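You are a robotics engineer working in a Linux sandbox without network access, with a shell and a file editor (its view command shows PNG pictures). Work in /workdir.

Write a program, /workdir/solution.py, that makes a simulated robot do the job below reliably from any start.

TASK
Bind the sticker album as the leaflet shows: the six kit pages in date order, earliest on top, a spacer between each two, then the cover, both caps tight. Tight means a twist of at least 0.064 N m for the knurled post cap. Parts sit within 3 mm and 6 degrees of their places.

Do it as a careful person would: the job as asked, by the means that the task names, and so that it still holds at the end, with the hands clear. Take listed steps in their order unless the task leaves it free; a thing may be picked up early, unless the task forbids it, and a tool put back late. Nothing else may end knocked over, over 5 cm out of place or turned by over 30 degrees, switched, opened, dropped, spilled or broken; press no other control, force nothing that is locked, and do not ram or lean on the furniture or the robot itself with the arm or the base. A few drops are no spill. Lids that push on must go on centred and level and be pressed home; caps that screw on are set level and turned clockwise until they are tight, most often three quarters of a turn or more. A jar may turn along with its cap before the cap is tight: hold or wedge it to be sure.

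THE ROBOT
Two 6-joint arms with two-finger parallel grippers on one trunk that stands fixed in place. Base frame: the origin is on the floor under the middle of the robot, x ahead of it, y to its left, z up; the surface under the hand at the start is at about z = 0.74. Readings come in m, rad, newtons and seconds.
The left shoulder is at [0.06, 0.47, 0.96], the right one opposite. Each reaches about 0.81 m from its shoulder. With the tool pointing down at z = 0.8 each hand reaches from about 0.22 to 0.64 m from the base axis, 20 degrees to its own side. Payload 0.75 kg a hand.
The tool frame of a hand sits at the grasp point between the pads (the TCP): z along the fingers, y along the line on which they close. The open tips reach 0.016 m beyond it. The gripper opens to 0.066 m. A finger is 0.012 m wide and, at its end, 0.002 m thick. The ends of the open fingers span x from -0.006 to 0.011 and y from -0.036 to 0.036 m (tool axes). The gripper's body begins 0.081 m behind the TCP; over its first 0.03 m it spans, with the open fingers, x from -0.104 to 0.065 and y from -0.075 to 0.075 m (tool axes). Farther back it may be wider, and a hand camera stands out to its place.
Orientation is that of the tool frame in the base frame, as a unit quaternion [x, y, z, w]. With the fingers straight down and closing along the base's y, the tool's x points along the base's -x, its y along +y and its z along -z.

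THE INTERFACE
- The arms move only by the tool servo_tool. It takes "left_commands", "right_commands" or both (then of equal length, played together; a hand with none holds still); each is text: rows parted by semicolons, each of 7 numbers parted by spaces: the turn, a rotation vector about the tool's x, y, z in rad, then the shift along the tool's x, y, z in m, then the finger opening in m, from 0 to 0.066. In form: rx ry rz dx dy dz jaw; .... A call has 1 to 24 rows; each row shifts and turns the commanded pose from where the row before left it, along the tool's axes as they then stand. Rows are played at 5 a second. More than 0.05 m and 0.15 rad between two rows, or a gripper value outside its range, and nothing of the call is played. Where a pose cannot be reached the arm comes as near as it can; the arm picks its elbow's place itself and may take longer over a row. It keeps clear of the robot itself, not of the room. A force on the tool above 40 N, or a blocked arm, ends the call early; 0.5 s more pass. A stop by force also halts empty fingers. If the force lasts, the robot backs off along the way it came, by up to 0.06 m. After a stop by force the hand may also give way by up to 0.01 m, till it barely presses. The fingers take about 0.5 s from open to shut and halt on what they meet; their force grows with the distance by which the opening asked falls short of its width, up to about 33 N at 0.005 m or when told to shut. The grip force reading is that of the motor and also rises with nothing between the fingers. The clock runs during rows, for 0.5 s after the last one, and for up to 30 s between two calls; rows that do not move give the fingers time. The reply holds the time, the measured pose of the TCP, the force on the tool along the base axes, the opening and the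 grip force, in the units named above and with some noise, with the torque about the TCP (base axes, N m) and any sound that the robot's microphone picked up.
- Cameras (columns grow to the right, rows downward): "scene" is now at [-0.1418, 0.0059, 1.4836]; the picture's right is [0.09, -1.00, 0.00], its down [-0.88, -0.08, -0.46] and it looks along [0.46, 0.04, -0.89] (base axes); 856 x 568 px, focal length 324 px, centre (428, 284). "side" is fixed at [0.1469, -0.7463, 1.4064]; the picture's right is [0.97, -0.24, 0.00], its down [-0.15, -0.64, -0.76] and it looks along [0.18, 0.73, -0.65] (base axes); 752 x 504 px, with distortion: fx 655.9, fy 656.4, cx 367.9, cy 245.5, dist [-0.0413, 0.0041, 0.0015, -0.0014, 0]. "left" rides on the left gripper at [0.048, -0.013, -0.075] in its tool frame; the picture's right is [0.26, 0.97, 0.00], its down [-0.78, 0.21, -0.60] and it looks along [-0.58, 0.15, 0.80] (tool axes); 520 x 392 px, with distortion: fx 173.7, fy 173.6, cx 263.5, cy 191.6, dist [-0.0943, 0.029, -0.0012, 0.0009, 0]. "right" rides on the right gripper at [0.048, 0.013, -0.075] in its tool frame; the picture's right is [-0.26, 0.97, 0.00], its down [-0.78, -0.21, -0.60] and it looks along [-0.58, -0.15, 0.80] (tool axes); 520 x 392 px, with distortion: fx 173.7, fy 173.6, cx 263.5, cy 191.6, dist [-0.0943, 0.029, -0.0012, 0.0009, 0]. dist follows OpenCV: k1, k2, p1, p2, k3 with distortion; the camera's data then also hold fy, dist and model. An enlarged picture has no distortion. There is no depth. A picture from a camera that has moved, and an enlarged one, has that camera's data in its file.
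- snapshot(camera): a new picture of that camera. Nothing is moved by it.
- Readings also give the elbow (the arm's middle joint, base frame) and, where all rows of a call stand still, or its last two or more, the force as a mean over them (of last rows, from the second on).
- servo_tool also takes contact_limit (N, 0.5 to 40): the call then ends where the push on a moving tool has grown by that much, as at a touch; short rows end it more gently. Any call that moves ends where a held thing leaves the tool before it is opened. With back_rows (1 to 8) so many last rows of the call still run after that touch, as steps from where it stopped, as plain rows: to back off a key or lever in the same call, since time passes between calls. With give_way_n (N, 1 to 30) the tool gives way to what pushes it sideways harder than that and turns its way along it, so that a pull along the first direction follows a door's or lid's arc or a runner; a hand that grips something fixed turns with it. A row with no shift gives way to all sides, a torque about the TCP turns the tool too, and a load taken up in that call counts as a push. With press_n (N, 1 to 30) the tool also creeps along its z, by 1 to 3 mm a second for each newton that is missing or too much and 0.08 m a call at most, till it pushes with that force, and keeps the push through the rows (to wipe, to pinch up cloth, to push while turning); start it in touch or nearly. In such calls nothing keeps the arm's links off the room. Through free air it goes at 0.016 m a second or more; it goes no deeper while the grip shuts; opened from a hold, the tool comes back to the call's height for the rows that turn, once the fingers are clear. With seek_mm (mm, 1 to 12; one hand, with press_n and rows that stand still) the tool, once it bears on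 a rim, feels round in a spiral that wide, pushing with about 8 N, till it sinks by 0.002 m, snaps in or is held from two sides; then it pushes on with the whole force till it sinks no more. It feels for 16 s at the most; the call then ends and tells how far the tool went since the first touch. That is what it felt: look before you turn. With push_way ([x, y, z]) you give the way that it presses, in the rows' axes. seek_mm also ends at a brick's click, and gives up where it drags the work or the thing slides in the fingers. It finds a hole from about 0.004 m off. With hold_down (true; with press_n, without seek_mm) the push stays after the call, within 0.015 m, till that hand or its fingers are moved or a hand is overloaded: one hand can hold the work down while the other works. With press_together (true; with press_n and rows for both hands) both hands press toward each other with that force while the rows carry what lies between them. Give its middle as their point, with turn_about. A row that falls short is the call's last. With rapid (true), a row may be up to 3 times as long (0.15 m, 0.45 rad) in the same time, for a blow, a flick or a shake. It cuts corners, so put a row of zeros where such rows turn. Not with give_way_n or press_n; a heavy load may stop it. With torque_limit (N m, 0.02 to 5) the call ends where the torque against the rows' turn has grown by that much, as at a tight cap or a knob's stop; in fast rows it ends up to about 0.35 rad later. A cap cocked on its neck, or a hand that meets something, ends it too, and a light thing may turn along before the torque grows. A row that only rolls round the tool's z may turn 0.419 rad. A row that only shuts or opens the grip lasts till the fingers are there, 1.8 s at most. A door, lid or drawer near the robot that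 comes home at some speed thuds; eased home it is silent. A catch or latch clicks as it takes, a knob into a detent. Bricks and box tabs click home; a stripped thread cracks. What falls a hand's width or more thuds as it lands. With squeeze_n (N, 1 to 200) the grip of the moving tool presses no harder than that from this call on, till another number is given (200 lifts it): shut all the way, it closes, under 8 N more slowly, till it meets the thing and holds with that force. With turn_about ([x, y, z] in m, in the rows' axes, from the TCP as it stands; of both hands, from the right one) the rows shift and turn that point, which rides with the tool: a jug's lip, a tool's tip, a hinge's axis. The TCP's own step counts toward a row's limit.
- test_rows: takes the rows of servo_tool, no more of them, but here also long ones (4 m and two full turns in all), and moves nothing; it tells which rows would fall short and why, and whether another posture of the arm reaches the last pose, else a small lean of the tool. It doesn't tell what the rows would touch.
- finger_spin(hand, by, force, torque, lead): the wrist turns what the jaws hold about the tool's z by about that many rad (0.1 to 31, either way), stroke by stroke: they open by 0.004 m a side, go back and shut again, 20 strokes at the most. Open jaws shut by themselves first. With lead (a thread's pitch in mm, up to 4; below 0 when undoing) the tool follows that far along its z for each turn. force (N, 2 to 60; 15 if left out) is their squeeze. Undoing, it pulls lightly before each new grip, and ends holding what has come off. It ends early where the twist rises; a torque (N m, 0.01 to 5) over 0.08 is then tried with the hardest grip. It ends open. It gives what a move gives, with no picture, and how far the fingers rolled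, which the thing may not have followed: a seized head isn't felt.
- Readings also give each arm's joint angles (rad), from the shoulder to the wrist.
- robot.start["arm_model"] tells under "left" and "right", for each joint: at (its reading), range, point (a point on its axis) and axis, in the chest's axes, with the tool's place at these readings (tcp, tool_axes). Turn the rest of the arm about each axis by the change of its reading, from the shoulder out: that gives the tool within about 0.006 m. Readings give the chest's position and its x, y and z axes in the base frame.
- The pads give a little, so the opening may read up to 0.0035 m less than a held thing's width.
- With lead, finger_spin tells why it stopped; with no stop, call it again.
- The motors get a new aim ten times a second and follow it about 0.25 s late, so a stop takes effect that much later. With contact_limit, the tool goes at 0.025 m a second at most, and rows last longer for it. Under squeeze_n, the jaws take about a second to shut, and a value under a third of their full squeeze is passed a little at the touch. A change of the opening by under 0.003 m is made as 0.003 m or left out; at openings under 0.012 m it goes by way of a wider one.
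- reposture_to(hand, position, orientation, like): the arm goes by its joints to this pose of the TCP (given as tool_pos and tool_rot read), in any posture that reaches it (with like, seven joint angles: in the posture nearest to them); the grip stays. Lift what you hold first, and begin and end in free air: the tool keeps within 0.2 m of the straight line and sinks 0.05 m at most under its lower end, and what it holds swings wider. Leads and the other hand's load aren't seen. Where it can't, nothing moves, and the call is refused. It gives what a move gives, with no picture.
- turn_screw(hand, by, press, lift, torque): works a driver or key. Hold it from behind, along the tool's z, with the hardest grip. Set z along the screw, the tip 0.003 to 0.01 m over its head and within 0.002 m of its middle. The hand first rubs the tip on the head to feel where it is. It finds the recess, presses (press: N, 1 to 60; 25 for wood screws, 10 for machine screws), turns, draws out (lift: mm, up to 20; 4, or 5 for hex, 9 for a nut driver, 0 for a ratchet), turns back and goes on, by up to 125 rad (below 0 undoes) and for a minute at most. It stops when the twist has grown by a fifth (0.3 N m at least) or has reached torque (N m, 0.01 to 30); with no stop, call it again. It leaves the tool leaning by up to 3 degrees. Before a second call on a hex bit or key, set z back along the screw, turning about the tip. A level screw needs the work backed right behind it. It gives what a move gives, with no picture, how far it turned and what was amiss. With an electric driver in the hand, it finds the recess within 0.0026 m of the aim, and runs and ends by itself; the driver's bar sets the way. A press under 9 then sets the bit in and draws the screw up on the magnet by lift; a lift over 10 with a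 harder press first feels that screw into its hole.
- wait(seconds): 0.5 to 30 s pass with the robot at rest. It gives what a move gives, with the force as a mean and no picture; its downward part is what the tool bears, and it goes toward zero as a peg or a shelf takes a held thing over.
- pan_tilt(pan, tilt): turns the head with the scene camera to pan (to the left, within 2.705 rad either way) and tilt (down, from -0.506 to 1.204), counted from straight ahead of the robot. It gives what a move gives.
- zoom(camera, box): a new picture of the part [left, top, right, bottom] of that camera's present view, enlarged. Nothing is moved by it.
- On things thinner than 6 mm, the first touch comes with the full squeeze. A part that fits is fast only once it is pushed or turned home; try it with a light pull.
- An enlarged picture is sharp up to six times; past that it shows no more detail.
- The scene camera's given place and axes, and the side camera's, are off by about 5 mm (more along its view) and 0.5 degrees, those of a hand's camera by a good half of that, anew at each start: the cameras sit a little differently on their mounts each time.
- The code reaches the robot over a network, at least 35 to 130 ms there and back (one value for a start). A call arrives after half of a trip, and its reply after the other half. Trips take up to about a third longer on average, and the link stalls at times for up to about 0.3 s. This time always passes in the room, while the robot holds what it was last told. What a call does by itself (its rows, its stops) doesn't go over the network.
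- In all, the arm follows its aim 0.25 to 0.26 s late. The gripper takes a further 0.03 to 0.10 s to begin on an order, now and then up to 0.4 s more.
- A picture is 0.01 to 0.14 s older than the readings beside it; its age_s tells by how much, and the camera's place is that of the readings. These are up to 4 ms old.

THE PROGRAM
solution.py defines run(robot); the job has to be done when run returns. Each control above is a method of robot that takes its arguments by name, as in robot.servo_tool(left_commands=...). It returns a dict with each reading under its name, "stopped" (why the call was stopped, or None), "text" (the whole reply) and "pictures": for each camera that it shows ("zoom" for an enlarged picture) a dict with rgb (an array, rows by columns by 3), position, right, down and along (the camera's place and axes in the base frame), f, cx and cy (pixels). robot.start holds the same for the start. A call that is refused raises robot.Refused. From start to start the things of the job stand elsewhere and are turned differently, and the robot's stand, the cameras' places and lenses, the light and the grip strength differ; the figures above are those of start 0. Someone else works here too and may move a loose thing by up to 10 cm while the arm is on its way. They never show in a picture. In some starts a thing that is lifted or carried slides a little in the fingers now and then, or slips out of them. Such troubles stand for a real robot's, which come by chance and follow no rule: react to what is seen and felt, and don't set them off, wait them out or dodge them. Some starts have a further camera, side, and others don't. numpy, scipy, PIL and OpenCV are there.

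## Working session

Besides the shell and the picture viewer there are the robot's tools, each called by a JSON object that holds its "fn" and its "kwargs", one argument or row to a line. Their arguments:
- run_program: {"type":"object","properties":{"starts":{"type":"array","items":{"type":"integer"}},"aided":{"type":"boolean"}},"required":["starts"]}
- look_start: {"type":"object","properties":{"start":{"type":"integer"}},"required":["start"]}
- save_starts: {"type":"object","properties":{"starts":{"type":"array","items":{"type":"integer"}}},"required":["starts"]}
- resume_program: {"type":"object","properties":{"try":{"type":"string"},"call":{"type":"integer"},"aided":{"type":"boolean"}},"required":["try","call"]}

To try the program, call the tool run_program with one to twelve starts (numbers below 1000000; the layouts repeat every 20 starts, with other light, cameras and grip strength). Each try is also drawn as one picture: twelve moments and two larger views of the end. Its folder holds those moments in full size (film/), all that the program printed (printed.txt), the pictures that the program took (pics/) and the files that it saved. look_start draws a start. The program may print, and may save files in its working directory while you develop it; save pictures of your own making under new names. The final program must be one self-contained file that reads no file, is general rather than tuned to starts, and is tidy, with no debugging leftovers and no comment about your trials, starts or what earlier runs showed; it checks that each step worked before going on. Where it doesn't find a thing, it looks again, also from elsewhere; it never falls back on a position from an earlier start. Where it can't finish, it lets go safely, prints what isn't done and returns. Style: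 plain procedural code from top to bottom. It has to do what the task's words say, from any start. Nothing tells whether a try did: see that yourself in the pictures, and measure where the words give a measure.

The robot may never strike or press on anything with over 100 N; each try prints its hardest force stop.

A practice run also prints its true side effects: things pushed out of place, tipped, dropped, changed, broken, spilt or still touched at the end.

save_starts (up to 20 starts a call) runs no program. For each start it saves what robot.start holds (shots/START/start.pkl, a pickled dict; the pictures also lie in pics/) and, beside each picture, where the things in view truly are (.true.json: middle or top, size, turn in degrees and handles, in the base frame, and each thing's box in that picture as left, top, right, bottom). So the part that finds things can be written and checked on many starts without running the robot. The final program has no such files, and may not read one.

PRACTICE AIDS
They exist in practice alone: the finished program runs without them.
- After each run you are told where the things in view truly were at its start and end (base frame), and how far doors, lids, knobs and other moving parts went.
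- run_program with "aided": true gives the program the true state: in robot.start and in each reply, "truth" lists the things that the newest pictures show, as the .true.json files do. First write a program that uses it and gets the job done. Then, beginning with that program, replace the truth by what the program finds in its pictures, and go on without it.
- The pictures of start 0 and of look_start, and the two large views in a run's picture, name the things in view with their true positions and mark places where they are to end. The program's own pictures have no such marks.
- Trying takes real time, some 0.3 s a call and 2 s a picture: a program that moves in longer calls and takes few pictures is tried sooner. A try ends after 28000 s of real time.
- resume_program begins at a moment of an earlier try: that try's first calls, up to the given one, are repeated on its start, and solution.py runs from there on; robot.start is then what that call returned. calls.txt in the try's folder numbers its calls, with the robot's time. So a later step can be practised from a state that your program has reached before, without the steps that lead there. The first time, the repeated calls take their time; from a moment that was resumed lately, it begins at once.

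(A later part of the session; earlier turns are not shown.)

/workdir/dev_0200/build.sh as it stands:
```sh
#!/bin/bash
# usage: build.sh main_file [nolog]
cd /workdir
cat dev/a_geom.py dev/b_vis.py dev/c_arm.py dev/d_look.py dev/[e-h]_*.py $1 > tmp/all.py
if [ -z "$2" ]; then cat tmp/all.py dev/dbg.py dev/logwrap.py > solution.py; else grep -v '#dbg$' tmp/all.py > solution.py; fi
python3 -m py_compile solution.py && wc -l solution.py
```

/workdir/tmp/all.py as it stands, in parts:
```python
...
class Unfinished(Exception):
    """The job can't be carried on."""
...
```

View /workdir/tmp/a.png

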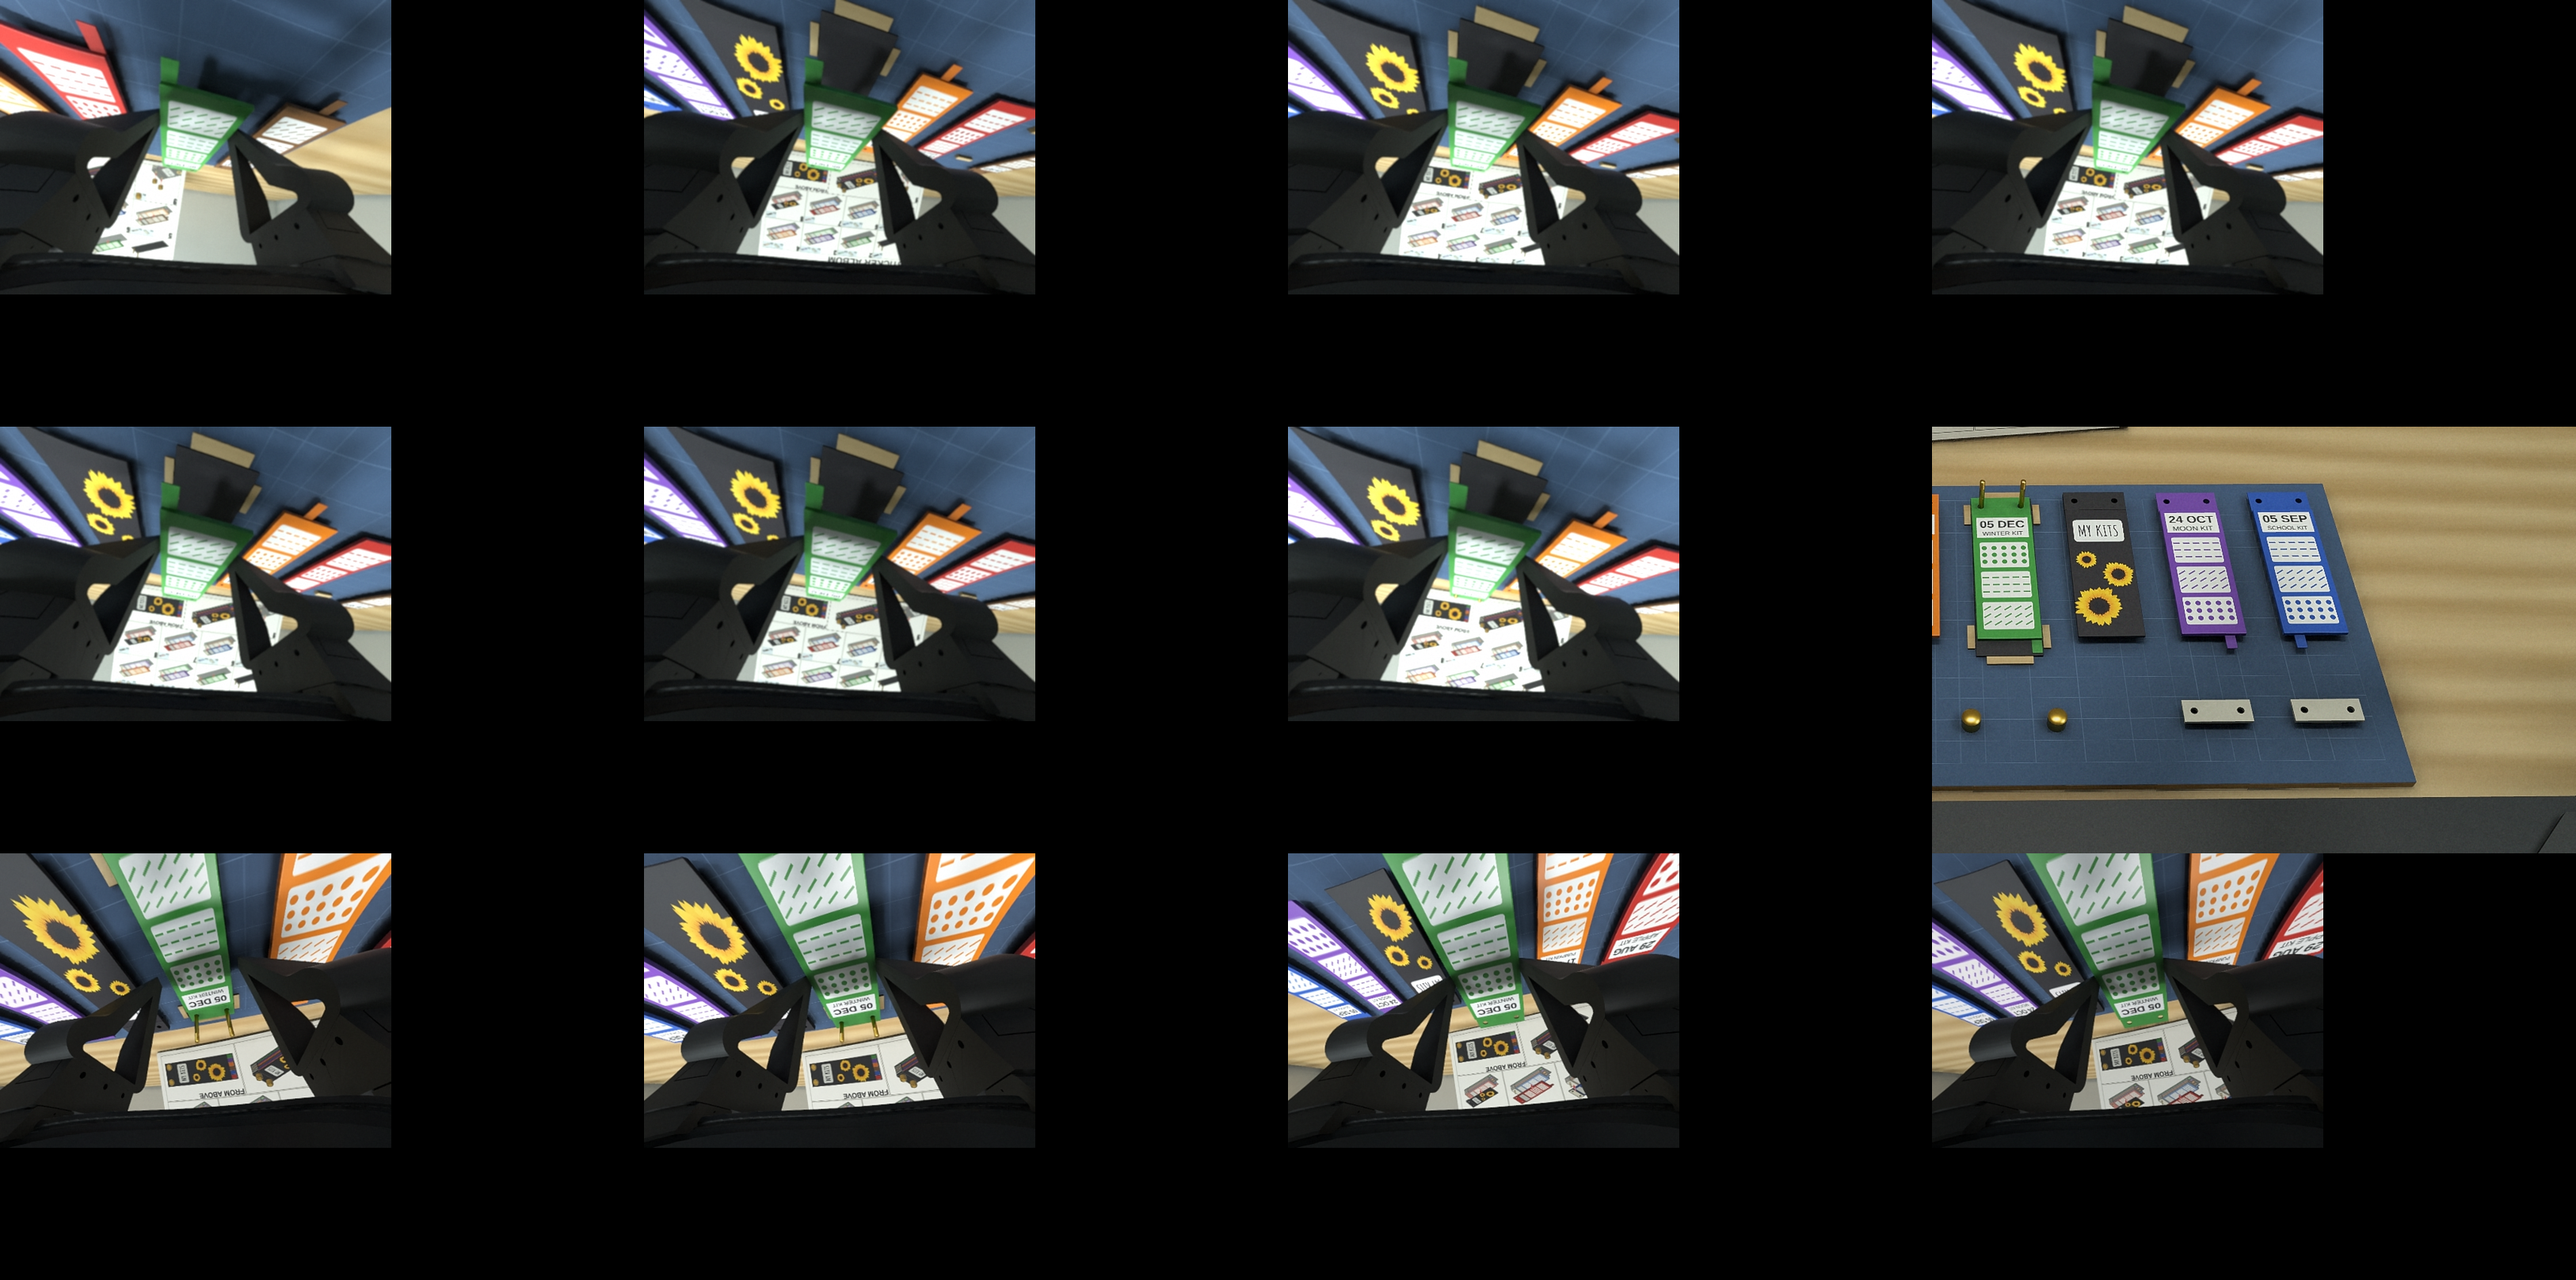

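View /workdir/tmp/b.png

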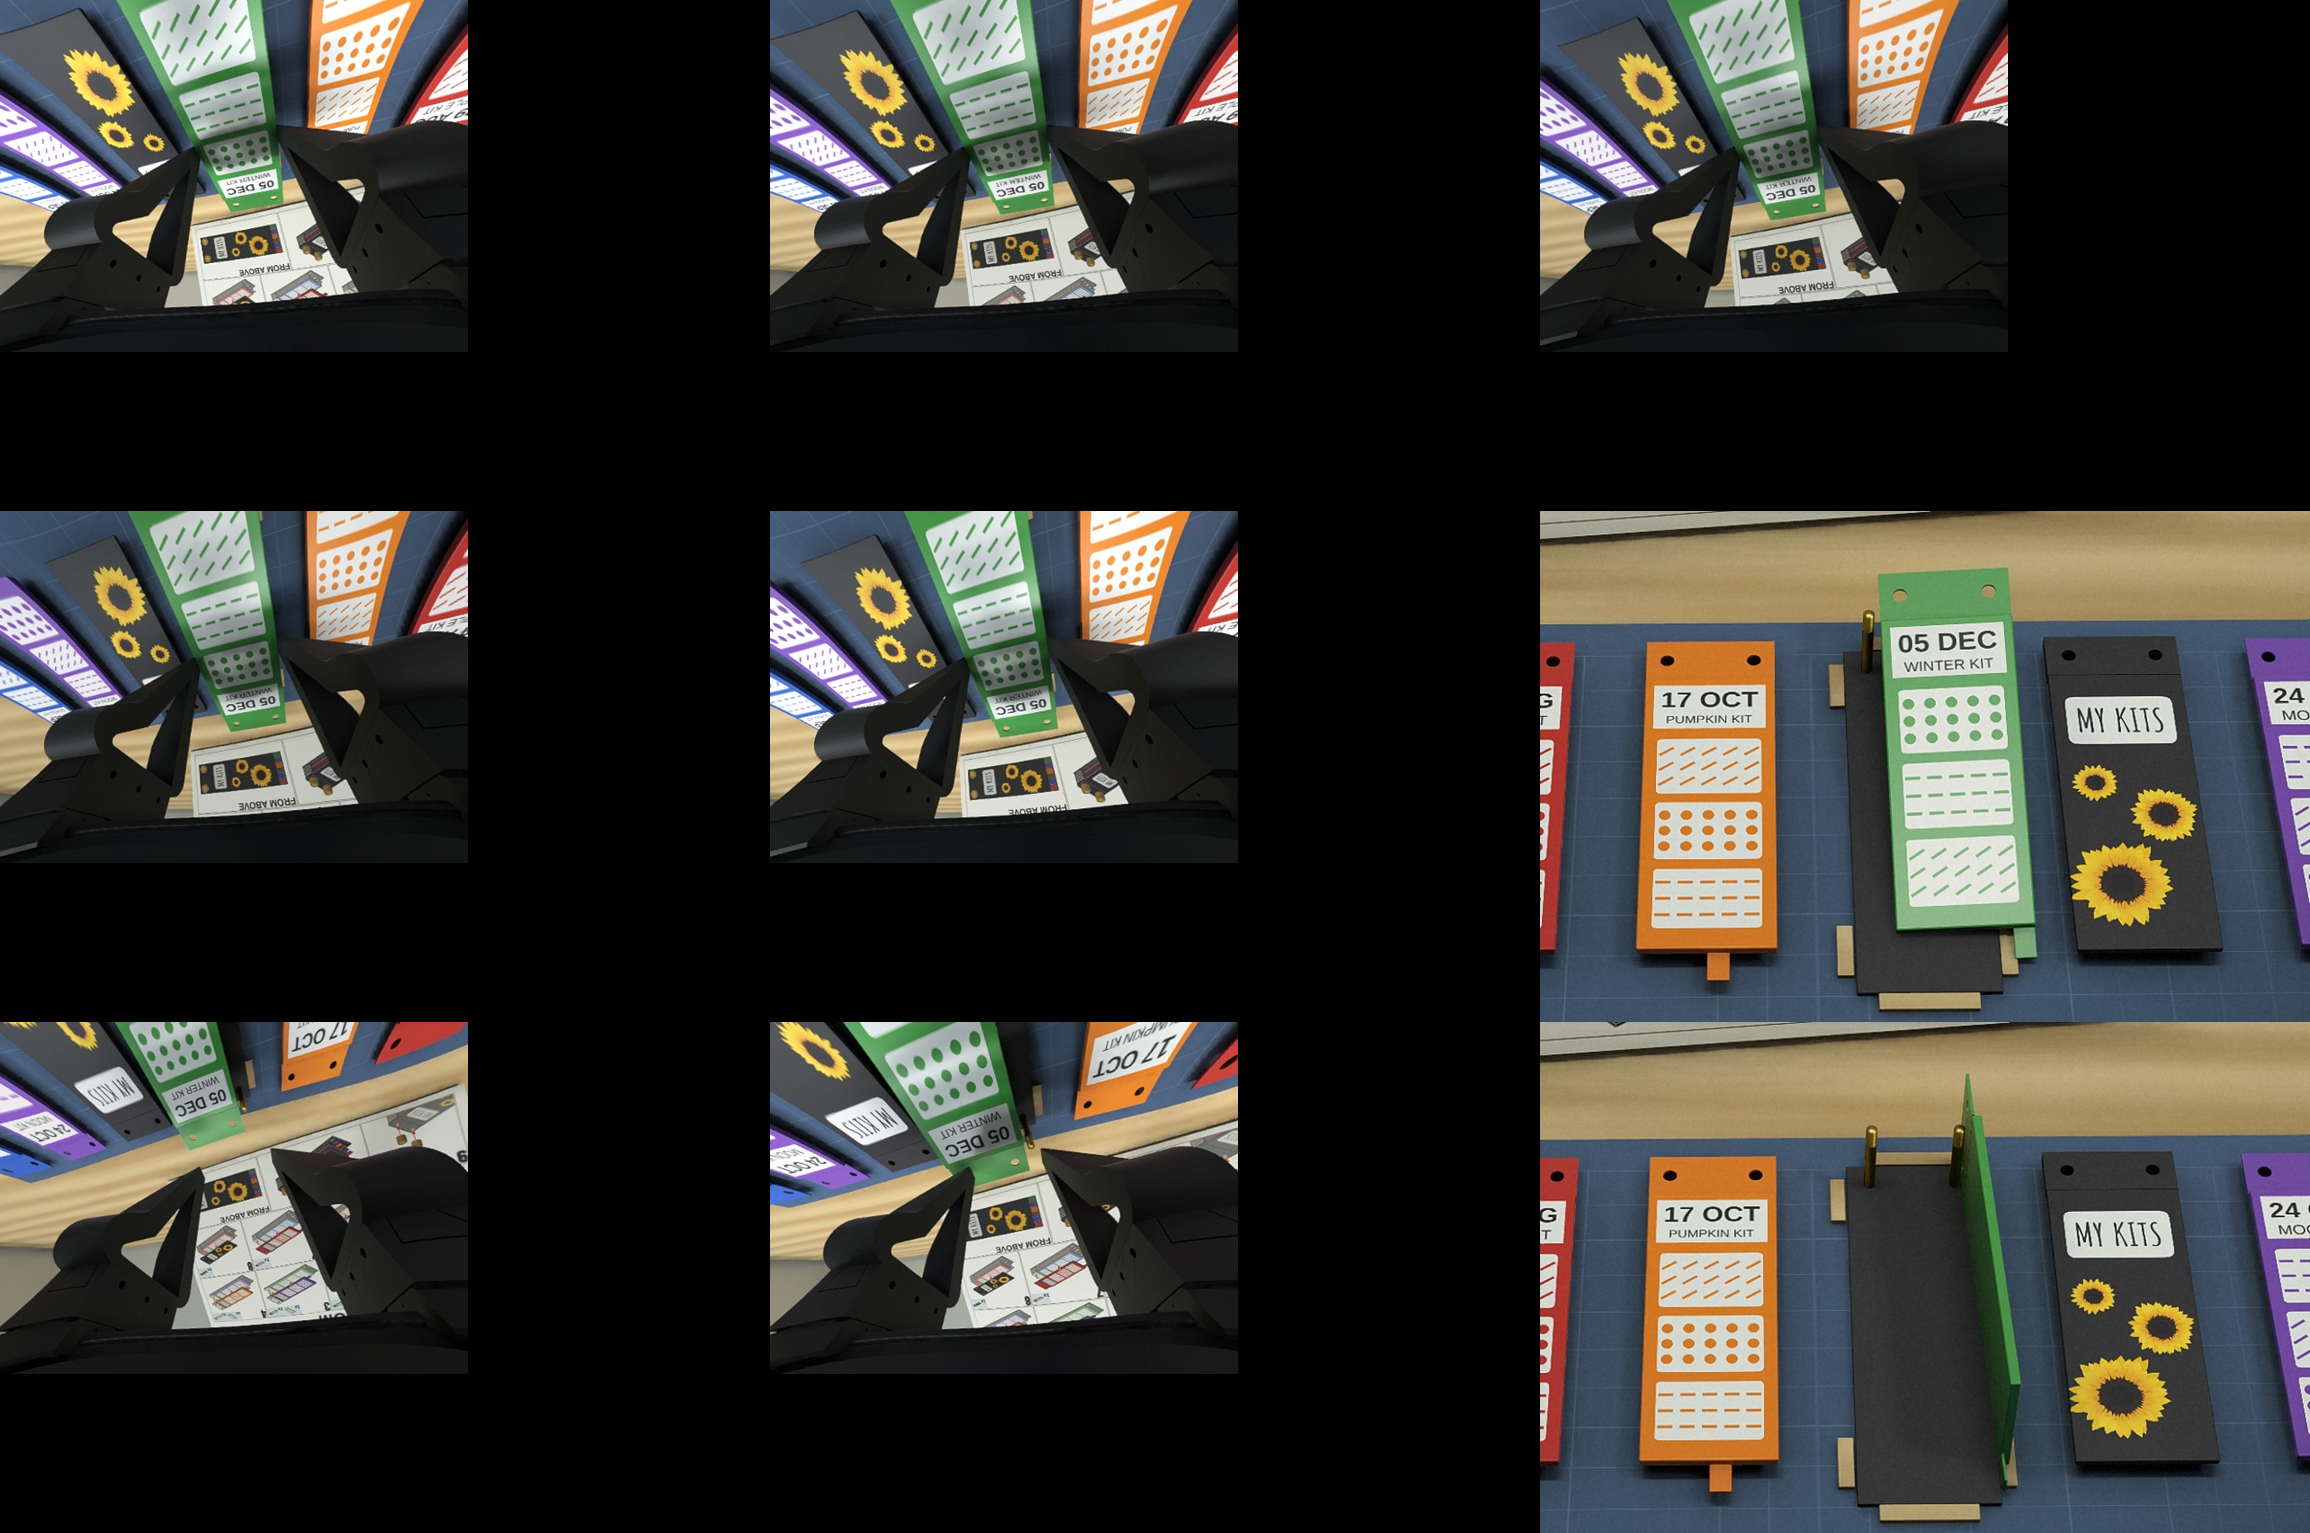

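```bash
cd /workdir; cat > dev/exp20.py <<'E'


_bind = bind


def bind(job, wanted, goal):
    if len(job["bound"]) >= PARTS:
        raise Unfinished("enough")
    return _bind(job, wanted, goal)
E
(cat dev/main.py; echo; echo "PARTS = 1"; cat dev/exp20.py) > tmp/m.py; dev/build.sh tmp/m.py; cat dev/dbg.py; sed -n 100,260p dev/b_vis.py
```

```text
1695 solution.py


UNITS = np.array([MM] * 3 + [DEG] * 3)
np.set_printoptions(suppress=True, precision=2, linewidth=200)


def report(what, arm, T, job):
    out = ""
    for x in getattr(job["robot"], "truth", None) or []:
        if "board" in x["name"] or "back" in x["name"]:
            out += " %s %s y%d t%d" % (x["name"].split()[1][1], ",".join("%d" % round(v * 1000) for v in x["centre"]), x["yaw"], x["tilt"])
    print("  " + what, (gap(tips_of(arm), T) / UNITS).round(1), arm["force"].round(), "%.2f" % arm["torque"][2], out)
            colour[inside(stop, x, y)] = WOOD
    return colour


# ---------------------------------------------------------------- pictures

def view_of(picture):
    axes = np.array([picture["right"], picture["down"], picture["along"]], float).T
    u, _, vt = np.linalg.svd(axes)
    return {"rgb": picture["rgb"].astype(np.float32), "read": pose(picture["position"], u @ vt),
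            "f": np.array([picture["f"], picture.get("fy", picture["f"])]),
            "c": np.array([picture["cx"], picture["cy"]]) - 0.5, "dist": picture.get("dist")}


def project(view, points):
    """Pixels of points given in the camera's frame; far outside the picture if behind it."""
    depth = np.maximum(points[..., 2], 1e-4)
    x, y = np.clip(points[..., 0] / depth, -9, 9), np.clip(points[..., 1] / depth, -9, 9)
    if view["dist"] is not None:
        k1, k2, p1, p2, k3 = view["dist"]
        r = x * x + y * y
        g = 1 + r * (k1 + r * (k2 + r * k3))
        x, y = x * g + 2 * p1 * x * y + p2 * (r + 2 * x * x), y * g + p1 * (r + 2 * y * y) + 2 * p2 * x * y
    return np.stack([x, y], -1) * view["f"] + view["c"]


def in_picture(view, pixels, margin=1):
    height, width = view["rgb"].shape[:2]
    return inside((margin, width - 1 - margin, margin, height - 1 - margin), pixels[..., 0], pixels[..., 1])


def sample(image, pixels):
    table = np.clip(pixels, -1e4, 1e4).astype(np.float32).reshape(len(pixels), -1, 2)
    values = cv2.remap(image, table, None, cv2.INTER_LINEAR)
    return values.reshape(pixels.shape[:-1] + image.shape[2:])


def hidden(points, eye, blockers):
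    """Which points the eye can't see because the top of one of the (kind, pose) blockers is in the way."""
    result = np.zeros(len(points), bool)
    for kind, T in blockers:
        local, origin = apply(inv(T), points) / MM, apply(inv(T), eye) / MM
        for z in (0, OUTLINE[kind][4]):
            share = (z - origin[2]) / np.minimum(local[:, 2] - origin[2], -1e-6)
            hit = origin + (local - origin) * share[:, None]
            result |= (local[:, 2] < OUTLINE[kind][4] - 1) & (share > 0) & inside(OUTLINE[kind], hit[:, 0], hit[:, 1], 2.0)
    return result


def measure_edges(view, edges, reach):
    """Look for each edge (camera frame) within reach of where it is expected.

    Gives which edges were in view, which were found, their pixels, their normals and a sigma.
    """
    middle, half, across, sort = edges[:, :3], edges[:, 3:6], edges[:, 6:9], edges[:, 9]
    centre = project(view, middle)
    along = (project(view, middle + half) - project(view, middle - half)) / 2
    normal = along[:, ::-1] * [1, -1] / np.maximum(np.linalg.norm(along, axis=1), 1e-9)[:, None]
    scale = ((project(view, middle + across * MM) - centre) * normal).sum(1)
    normal, scale = normal * np.sign(scale)[:, None], abs(scale)
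    grid = sort == GRID_LINE
    span = np.maximum(reach / MM * scale, 2.0)
    step = np.maximum(np.maximum(span / 13, 0.5), grid * 0.25 * scale)
    shown = in_picture(view, centre + along, 3) & in_picture(view, centre - along, 3) & (scale > np.where(grid, 0.45, 0.2))
    found, pixels = shown.copy(), centre.copy()
    if shown.any():
        ticks = np.arange(-20, 21)
        offsets = step[shown, None] * ticks
        patch = sample(view["rgb"], centre[shown, None, None] + normal[shown, None, None] * offsets[..., None, None]
                       + along[shown, None, None] * np.linspace(-1, 1, 12)[:, None])
        level = np.choose(sort[shown, None, None].astype(int), [patch.min(3), patch[..., 0], patch.mean(3), 0]).mean(2) + 8
        change = np.linalg.norm(gaussian_filter1d(patch.mean(2), 1.4, axis=1, order=1, mode="nearest"), axis=2)
        fall = -gaussian_filter1d((level / 255) ** 1.8, 1.4, axis=1, order=1, mode="nearest")
        ridge = gaussian_filter1d(np.log(level), 1.2, axis=1) - gaussian_filter1d(np.log(level), 3.5, axis=1)
        matlike = ((patch[..., 2] > patch[..., 0] + 6) & (patch[..., 2] < 2.6 * patch[..., 0] + 10)).mean(2) > 0.9
        ridge[cv2.erode(matlike.astype(np.uint8), np.ones((1, 13))) == 0] = -1
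        response = np.choose(sort[shown, None].astype(int), [fall, fall, ridge, change])
        peak = np.where(abs(offsets) <= span[shown, None], response, -1e9).argmax(1).clip(5, 35)
        rows = np.arange(len(peak))
        a, b, c = (response[rows, peak + k] for k in (-1, 0, 1))
        pixels[shown] += normal[shown] * (step[shown] * (peak - 20 + 0.5 * (a - c) / np.minimum(a - 2 * b + c, -1e-9)))[:, None]
        before, after = level[rows, peak - 4], level[rows, peak + 4]
        falls = (before > 1.25 * after) & (before - after > 18)
        stands_out = (b > 0.004) & (np.minimum(a, c) > -1) & (abs(np.log(before / after)) < 0.12)
        clear = np.choose(sort[shown].astype(int), [falls, falls, stands_out, b > 2.0])
        found[shown] = clear & (b >= a) & (b >= c)
        shown[shown] = found[shown] | np.where(grid[shown], matlike[:, 14:27].all(1), (level.max(1) > 45) | (sort[shown] == ANY_EDGE))
    sigma = np.where(grid, np.hypot(0.35, 0.35 * scale), np.hypot(0.2, 0.1 * scale))
    return shown, found, pixels, normal, sigma, scale


def fit_edges(views, edges, T, spread, reaches, prior=None):
    """Refine T, the pose of a set of edges in the camera's frame.

    The pose is varied along its own axes, about its own origin; spread is the sigma of the prior
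    pose in these six, or their covariance. Gives the pose, its covariance, and which edges were in view and which fitted.
    """
    prior = T if prior is None else prior
    stiffness = np.linalg.inv(spread) if np.ndim(spread) == 2 else np.diag(1 / np.asarray(spread) ** 2)
    for reach in reaches:
        seen = [measure_edges(view, moved_edges(T, edges), reach) for view in views]
        for narrowing in (1.0, 0.6, 0.35, 0.2, 0.2):
            H, g = stiffness.copy(), np.zeros(6)
            off = inv(T) @ prior
            g += stiffness @ np.r_[off[:3, 3], rotvec(off)]
            fitted = np.zeros(len(edges), bool)
            for view, (_, found, pixels, normal, sigma, scale) in zip(views, seen):
                points = edges[found, :3]
                base = project(view, apply(T, points))
                miss = ((pixels[found] - base) * normal[found]).sum(1)
                shifts = [np.broadcast_to(e, points.shape) for e in np.eye(3)] + [np.cross(e, points) for e in np.eye(3)]
                J = np.stack([((project(view, apply(T, points + 1e-5 * s)) - base) * normal[found]).sum(1) / 1e-5
                              for s in shifts], 1)
                width = np.maximum(2 * sigma[found], narrowing * 0.5 * reach / MM * scale[found])
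                weight = 1 / (1 + (miss / width) ** 2) ** 2 / sigma[found] ** 2
                H += J.T @ (J * weight[:, None])
                g += J.T @ (weight * miss)
                fitted[np.flatnonzero(found)[abs(miss) < 2.5 * sigma[found]]] = True
            step = np.linalg.solve(H, g)
            T = T @ pose(step[:3], step[3:])
    return T, np.linalg.inv(H), np.any([s[0] for s in seen], 0), fitted


def colour_features(rgb):
    """Whiteness, red against green and yellow against blue."""
    r, g, b = np.moveaxis(rgb, -1, 0)
    return np.stack([rgb.min(-1), r - g, (r + g) / 2 - b], -1)


def search_colours(view, points, colours, T, spread, rounds=14):
    """Rough pose of coloured points in the camera's frame, by a random search that narrows round T."""
    image = cv2.GaussianBlur(view["rgb"], (0, 0), 1.5)
    image = np.dstack([colour_features(image), image.max(2)]).astype(np.float32)
    dark = 0.22 * np.percentile(image[..., 3], 90)
    wanted = colour_features(colours)
    chance = np.random.default_rng(0)
    mean, cover = np.zeros(6), np.diag(np.asarray(spread) ** 2)
    for number in range(rounds):
        steps = chance.multivariate_normal(mean, cover, 900 if number == 0 else 250)
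        moved = points @ np.swapaxes(rot(steps[:, 3:]), 1, 2) + steps[:, None, :3]
        pixels = project(view, apply(T, moved))
        values = sample(image, pixels)
        weight = (in_picture(view, pixels) & (values[..., 3] > dark))[..., None].astype(np.float32)
        count = weight.sum(1, keepdims=True) + 1e-6
        a = (values[..., :3] - (values[..., :3] * weight).sum(1, keepdims=True) / count) * weight
        b = (wanted - (wanted * weight).sum(1, keepdims=True) / count) * weight
        score = (a * b).sum((1, 2)) / np.sqrt((a * a).sum((1, 2)) * (b * b).sum((1, 2)) + 1e-6)
        score -= 0.003 * ((steps / spread) ** 2).sum(1)
        best = steps[np.argsort(-score)[:30]]
        mean, cover = best.mean(0), 1.5 * np.cov(best.T) + 0.1 * cover
    return T @ pose(mean[:3], mean[3:]), score.max()
```

{"fn": "run_program", "kwargs": {
  "starts": [2004,3009],
  "aided": true
}}

```text
start 2004: the program ran to its end; ended at 69 s after 55 calls; force stops 0; side effects: none; picture: runs/040_start2004/film.png
truly, at the start (base frame, m): green winter kit page middle [0.441, 0.2, 0.759], turned -90.0 degrees; spacer strip middle [0.29, 0.28, 0.758], turned -90.0 degrees; purple moon kit page middle [0.441, -0.24, 0.759], turned -90.0 degrees; spacer strip middle [0.29, 0.19, 0.758], turned -90.0 degrees; orange pumpkin kit page middle [0.441, 0.024, 0.759], turned -90.0 degrees; spacer strip middle [0.29, 0.1, 0.758], turned -90.0 degrees; brown acorn kit page middle [0.441, 0.288, 0.759], turned -90.0 degrees; spacer strip middle [0.29, -0.23, 0.758], turned -90.0 degrees; blue school kit page middle [0.441, -0.328, 0.759], turned -90.0 degrees; spacer strip middle [0.29, -0.32, 0.758], turned -90.0 degrees; red apple kit page middle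 [0.441, 0.112, 0.759], turned -90.0 degrees; album front cover middle [0.447, -0.152, 0.757], turned -90.0 degrees; knurled post cap middle [0.285, -0.029, 0.756], turned 90.0 degrees; knurled post cap middle [0.285, -0.099, 0.756], turned 90.0 degrees; album board middle [0.39, -0.02, 0.748], turned -90.0 degrees; album back cover middle [0.44, -0.064, 0.769], turned -90.0 degrees
truly, at the end (base frame, m): green winter kit page middle [0.441, -0.065, 0.754], turned -90.0 degrees; spacer strip middle [0.29, 0.28, 0.758], turned -90.0 degrees; purple moon kit page middle [0.441, -0.24, 0.759], turned -90.0 degrees; spacer strip middle [0.29, 0.19, 0.758], turned -90.0 degrees; orange pumpkin kit page middle [0.441, 0.024, 0.759], turned -90.0 degrees; spacer strip middle [0.29, 0.1, 0.758], turned -90.0 degrees; brown acorn kit page middle [0.441, 0.288, 0.759], turned -90.0 degrees; spacer strip middle [0.29, -0.23, 0.758], turned -90.0 degrees; blue school kit page middle [0.441, -0.328, 0.759], turned -90.0 degrees; spacer strip middle [0.29, -0.32, 0.758], turned -90.0 degrees; red apple kit page middle [0.441, 0.112, 0.759], turned -90.0 degrees; album front cover middle [0.447, -0.152, 0.757], turned -90.0 degrees; knurled post cap middle [0.285, -0.029, 0.756], turned 90.0 degrees; knurled post cap middle [0.285, -0.099, 0.756], turned 90.0 degrees
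55 Not done: putting on spacer, putting on purple, putting on spacer, putting on orange, putting on spacer, putting on brown, putting on spacer, putting on blue, putting on spacer, putting on red, putting on cover, putting on cap, putting on cap, tightening the caps

start 3009: the program ran to its end; ended at 111 s after 79 calls; force stops 0; side effects: none; picture: runs/040_start3009/film.png
truly, at the start (base frame, m): green winter kit page middle [0.441, 0.15, 0.759], turned -90.0 degrees; spacer strip middle [0.29, 0.23, 0.758], turned -90.0 degrees; purple moon kit page middle [0.441, -0.29, 0.759], turned -90.0 degrees; spacer strip middle [0.29, 0.14, 0.758], turned -90.0 degrees; orange pumpkin kit page middle [0.441, -0.026, 0.759], turned -90.0 degrees; spacer strip middle [0.29, 0.05, 0.758], turned -90.0 degrees; brown acorn kit page middle [0.441, 0.238, 0.759], turned -90.0 degrees; spacer strip middle [0.29, -0.28, 0.758], turned -90.0 degrees; blue school kit page middle [0.441, -0.378, 0.759], turned -90.0 degrees; spacer strip middle [0.29, -0.37, 0.758], turned -90.0 degrees; red apple kit page middle [0.441, 0.062, 0.759], turned -90.0 degrees; album front cover middle [0.447, -0.202, 0.757], turned -90.0 degrees; knurled post cap middle [0.285, -0.079, 0.756], turned 90.0 degrees; knurled post cap middle [0.275, -0.134, 0.756], turned 108.0 degrees; album back cover middle [0.44, -0.114, 0.769], turned -90.0 degrees; album board middle [0.39, -0.07, 0.748], turned -90.0 degrees
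truly, at the end (base frame, m): green winter kit page middle [0.441, -0.113, 0.754], turned -90.0 degrees; spacer strip middle [0.29, 0.23, 0.758], turned -90.0 degrees; purple moon kit page middle [0.441, -0.29, 0.759], turned -90.0 degrees; spacer strip middle [0.29, 0.14, 0.758], turned -90.0 degrees; orange pumpkin kit page middle [0.441, -0.026, 0.759], turned -90.0 degrees; spacer strip middle [0.29, 0.05, 0.758], turned -90.0 degrees; brown acorn kit page middle [0.441, 0.238, 0.759], turned -90.0 degrees; spacer strip middle [0.29, -0.28, 0.758], turned -90.0 degrees; blue school kit page middle [0.441, -0.378, 0.759], turned -90.0 degrees; spacer strip middle [0.29, -0.37, 0.758], turned -90.0 degrees; red apple kit page middle [0.441, 0.062, 0.759], turned -90.0 degrees; album front cover middle [0.447, -0.202, 0.757], turned -90.0 degrees; knurled post cap middle [0.285, -0.079, 0.756], turned 90.0 degrees; knurled post cap middle [0.275, -0.134, 0.756], turned 108.0 degrees
79 Not done: putting on spacer, putting on purple, putting on spacer, putting on orange, putting on spacer, putting on brown, putting on spacer, putting on blue, putting on spacer, putting on red, putting on cover, putting on cap, putting on cap, tightening the caps
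```

```bash
cd /workdir; sed -n '/PLAN/,$p' runs/040_start2004/debug.txt | cut -c1-190; echo; sed -n '/PLAN/,$p' runs/040_start3009/debug.txt | grep -v "look " | cut -c1-160 | head -60; sed -n 1,76p dev/d_look.py
```

```text
  16 [13 s, real 31] PLAN green left cost 8.0 x -115 pitch 27 direct yaws 0 1 d 579
  19   look left 0.50 True ((0, 0), [(36, 30), (40, 23)]) moved [-18.8  -1.6   4.8  -3.2  -1.1   2.8] sd [0.35 0.23 0.25 0.08 0.21 0.05]
  23   look left 0.35 False ((0, 0), [(17, 13), (31, 13)]) moved [-0.8  0.4 -1.1  0.2  0.1  0. ] sd [0.15 0.21 0.2  0.25 0.2  0.13]
  23   lying green 0.89 [-8.6 -0.1 11.   0.3 -2.3  0.1]
  23   over [ 9.5 -0.7  7.9 -0.3  1.9 -0.1]
  27   look left 0.34 False ((0, 0), [(23, 16), (38, 15)]) moved [ 0.  -0.  -0.2  0.2  0.   0. ] sd [0.15 0.18 0.21 0.17 0.22 0.1 ]
  27   lying green 0.78 [-0.2  0.1  1.   0.3 -0.4  0. ]
  27   over [ 0.3 -2.  11.1 -0.2 -0.2 -0.1]
  31   look left 0.39 False ((0, 0), [(19, 17), (35, 16)]) moved [-0.1 -0.3  0.   0.3 -0.2  0.1] sd [0.14 0.17 0.19 0.17 0.21 0.1 ]
  31   lying green 0.85 [ 0.2  0.3  0.8  0.3 -0.5  0.1]
  31   over [-0.1  0.8 10.7  0.4 -0.2 -0.2]
  32   sunk [-0.7 -0.7 -0.2 -0.1  0.1  0. ] extra 0.0 [-1.5  2.   2.5]
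  33   width 55.3
  35   look left 0.36 False ((0, 0), [(21, 13), (22, 10)]) moved [-0.1 -0.   0.2  0.2 -0.1 -0. ] sd [0.14 0.24 0.17 0.16 0.38 0.14]
  35   grip 0.69 [ 1.5  2.   3.4 -0.  -0.8  1. ]
  37   look left 0.52 True ((0, 0), [(31, 22), (36, 22)]) moved [ 1.7  0.8 -1.1  0.   0.4 -0.2] sd [0.17 0.09 0.14 0.05 0.2  0.07]
  37   grip 0.78 [ 0.5  0.1 -0.4  0.2  0.1  0. ]
  41   look left 0.49 False ((0, 0), [(26, 19), (31, 18)]) moved [ 0.1 -0.4  0.1 -0.   0.1  0. ] sd [0.14 0.09 0.17 0.07 0.2  0.09]
  41   grip 0.78 [-0.1 -0.   0.1 -0.1 -0.   0. ]
  44   lined False [-1.   2.7 -3.7  0.7  0.1  0. ]
  47   lined False [ 0.2 -0.1 -0.9 -0.1  0.1 -0. ]
  48   look left 0.45 False ((0, 0), [(29, 20), (25, 14)]) moved [ 0.1 -0.1  0.2 -0.   0.1 -0. ] sd [0.12 0.1  0.17 0.07 0.22 0.09]
  48   grip 0.72 [-0.  -0.2  2.6 -0.  -1.2 -0.1]
  48   lined True [ 0.4 -0.4  1.5 -0.  -1.1 -0.1]
  51   look left 0.44 False ((0, 0), [(31, 19), (26, 14)]) moved [-0.1 -0.   0.3 -0.  -0.1  0. ] sd [0.11 0.1  0.19 0.09 0.24 0.09]
  51   grip 0.85 [ 0.3  0.3 -0.4  0.2  0.1  0.1]
  51 TAP green 0 0.0045 [ 0.2 -0.8 34.7 -0.1 -1.1  0. ] [ 0.4 -0.7 34.   0.2 -1.   0.1] [-3.4  7.2  0.6]
  55 SEATED green 0.83 [ 0.  -0.3  0.3  0.1  3.   0.2]
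  55 On the posts: green
  55 Stopped: enough
  55 Not done: putting on spacer, putting on purple, putting on spacer, putting on orange, putting on spacer, putting on brown, putting on spacer, putting on blue, putting on spacer, putting
END sim 68 real 111

  16 [13 s, real 31] PLAN green left cost 17.2 x -70 pitch 0 (array([-0.15, -0.04,  0.  ]), -90)
  23   lying green 1.00 [ 0.1  0.   0.  -0.2 -0.3 -0.1]
  23   over [ 0.   0.  10.2  0.   0.3  0.2]
  24   sunk [-0.5  0.9 -0.6  0.3  0.2  0. ] extra 0.0 [-0.3 -1.   1.3]
  25   width 55.2
  27   grip 1.00 [-0.2 -0.   1.  -0.3 -0.6 -0. ]
  30   grip 0.96 [-0. -0.  0. -0. -0. -0.]
  34   grip 0.96 [-0.   0.  -0.  -0.  -0.1 -0. ]
  38   sunk [-0.8  0.5 -0.5 -0.  -0.1  0. ] extra 0.0 [ 0.4 -1.5  0.6]
  43 cap score 0.5910781
  43 cap score 0.5501859
  43   parts cover [ 129. -132.    8.] [ 0.  0. -0.]; spacer 0 [-100.  120.    8.] [ 0. -0.  0.]; spacer 1 [-100. -300.    8.] [-0. -0.  0.]; spacer 2 [-100.  2
  43 [58 s, real 102] PLAN green right cost 4.1 x -70 pitch 0 direct yaws -90 0 d 542
  49   lying green 1.00 [-0.1 -0.   0.3 -0.3 -0.3  0. ]
  49   over [ 0.2  2.  11.5 -0.1  0.1 -0.4]
  52   sunk [-0.7 -0.2  0.5 -0.3  0.1  0.1] extra 5.2 [0.5 0.3 1. ]
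  53   width 55.2
  55   grip 1.00 [-0.3  0.2 -0.1  0.1 -0.5 -0.2]
  57   grip 1.00 [-0.1 -0.  -0.  -0.1 -0.   0. ]
  61   grip 1.00 [-0.  0.  0.  0. -0.  0.]
  64   lined False [ 0.4 -0.3  0.3 -0.1 -0.3  0.1]
  65   grip 1.00 [-0.  0.  0. -0. -0.  0.]
  65   lined True [ 0.7 -0.   0.3 -0.1 -0.3  0. ]
  68   lined False [-1.6  1.3 -1.7 -0.1  0.3  0.1]
  71   lined False [-0.2 -0.4 -0.4  0.  -0.2 -0.3]
  72   grip 1.00 [ 0. -0.  0.  0. -0.  0.]
  72   lined True [ 0.1 -0.3 -0.3 -0.1 -0.1 -0.3]
  75   grip 1.00 [ 0.  0.  0. -0.  0. -0.]
  75 TAP green 0 0.0045 [-0.4  0.1 36.2  0.  -0.2 -0.2] [ 0.1  0.1 36.2 -0.1 -0.1 -0.3] [0.6 0.5 0.7]
  79 SEATED green 0.98 [ 0.  -0.  -0.4  0.5 -0.  -0.3]
  79 On the posts: green
  79 Stopped: enough
  79 Not done: putting on spacer, putting on purple, putting on spacer, putting on orange, putting on spacer, putting on brown, putting on spacer, putting on bl
END sim 110 real 180


# ---------------------------------------------------------------- looking

SURVEY_BOX = (-0.21, 0.23, -0.46, 0.46)      # what is searched, from the middle of the mat


def snapshot(job, camera):
    return view_of(job["robot"].snapshot(camera=camera)["pictures"][camera])


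def zoom(job, camera, points):
    """An enlarged picture of these points, given in the camera's frame."""
    wide = job["wide"][camera]
    height, width = wide["rgb"].shape[:2]
    pixels = np.clip(project(wide, np.asarray(points)), 0, (width - 1, height - 1))
    half = np.maximum(np.ptp(pixels, axis=0) / 2, (width / 14, height / 14))
    middle = np.clip((pixels.min(0) + pixels.max(0)) / 2, half, (width, height) - half)
    box = [int(v) for v in (*(middle - half), *(middle + half))]
    return view_of(job["robot"].zoom(camera=camera, box=box)["pictures"]["zoom"])


def corners(box, z=0.0):
    return np.array([[x, y, z] for x in box[:2] for y in box[2:4]])


def top_view(views, camera, frame, box, size):
    """The pictures redrawn as if seen from above, on the plane of frame; rows run along y, columns along x."""
    x, y = np.meshgrid(np.arange(box[0], box[1], size), np.arange(box[2], box[3], size))
    points = apply(inv(camera) @ frame, np.dstack([x, y, 0 * x]))
    total, count = np.zeros(x.shape + (3,), np.float32), np.zeros(x.shape + (1,), np.float32)
    for view in views:
        pixels = project(view, points)
        blur = 0.35 * np.linalg.norm(np.diff(pixels, axis=1)[len(x) // 2, x.shape[1] // 2]) + 0.1
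        shown = in_picture(view, pixels)[..., None]
        total += sample(cv2.GaussianBlur(view["rgb"], (0, 0), blur), pixels) * shown
        count += shown
    return total / np.maximum(count, 1)


def board_pictures(job, name, camera):
    x0, x1, y0, y1 = SURVEY_BOX
    return [zoom(job, name, apply(inv(camera) @ job["board"], corners(half))) for half in ((x0, x1, y0, 0.01), (x0, x1, -0.01, y1))]


def fit_board(job, views, camera, spread):
    """The board's pose in the camera's frame, or None."""
    T, _, _, fitted = fit_edges(views, EDGES["board"], inv(camera) @ job["board"], spread, (0.007, 0.004, 0.002, 0.0015))
    return T if fitted.sum() > 150 and fitted[EDGES["board"][:, 9] == WOOD_EDGE].mean() > 0.3 else None


def find_board(job):
    """Find the blue mat with the scene camera, and that camera's true pose over it."""
    robot = job["robot"]
    for pan, tilt in ((0.0, 0.92), (0.25, 0.8), (-0.25, 1.05)):
        robot.pan_tilt(pan=pan, tilt=tilt)
        view = job["wide"]["scene"] = snapshot(job, "scene")
        box, size = (0.15, 0.95, -0.7, 0.7), 0.002
        red, _, blue = np.moveaxis(top_view([view], view["read"], flat(0, 0, MAT_Z), box, size), 2, 0)
        mask = cv2.morphologyEx(((blue > 1.2 * red + 4) & (blue > 35)).astype(np.uint8), cv2.MORPH_OPEN, np.ones((3, 3)))
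        outlines = cv2.findContours(mask, cv2.RETR_EXTERNAL, cv2.CHAIN_APPROX_SIMPLE)[0]
        if not outlines:
            continue
        rim = cv2.boxPoints(cv2.minAreaRect(max(outlines, key=cv2.contourArea))) * size + (box[0], box[2])
        short = min(rim[1] - rim[0], rim[2] - rim[1], key=np.linalg.norm)
        yaw = np.arctan(short[1] / short[0])
        job["board"] = flat(*rim.mean(0), MAT_Z, yaw) @ flat(np.linalg.norm(short) / 2 - MAT_HALF[0], 0, 0)
        views = board_pictures(job, "scene", view["read"])
        T = fit_board(job, views, view["read"], [0.01] * 3 + [0.7 * DEG] * 3)
        if T is not None:
            seen = view["read"] @ T
            job["board"] = flat(seen[0, 3], seen[1, 3], MAT_Z, yaw_of(seen))
            job["scene"] = job["board"] @ inv(T)
            job["back"] = job["board"] @ flat(*JIG_ON_MAT, 0)
            job["marks"] = [moved_edges(job["board"], EDGES["board"])]
            return views
```

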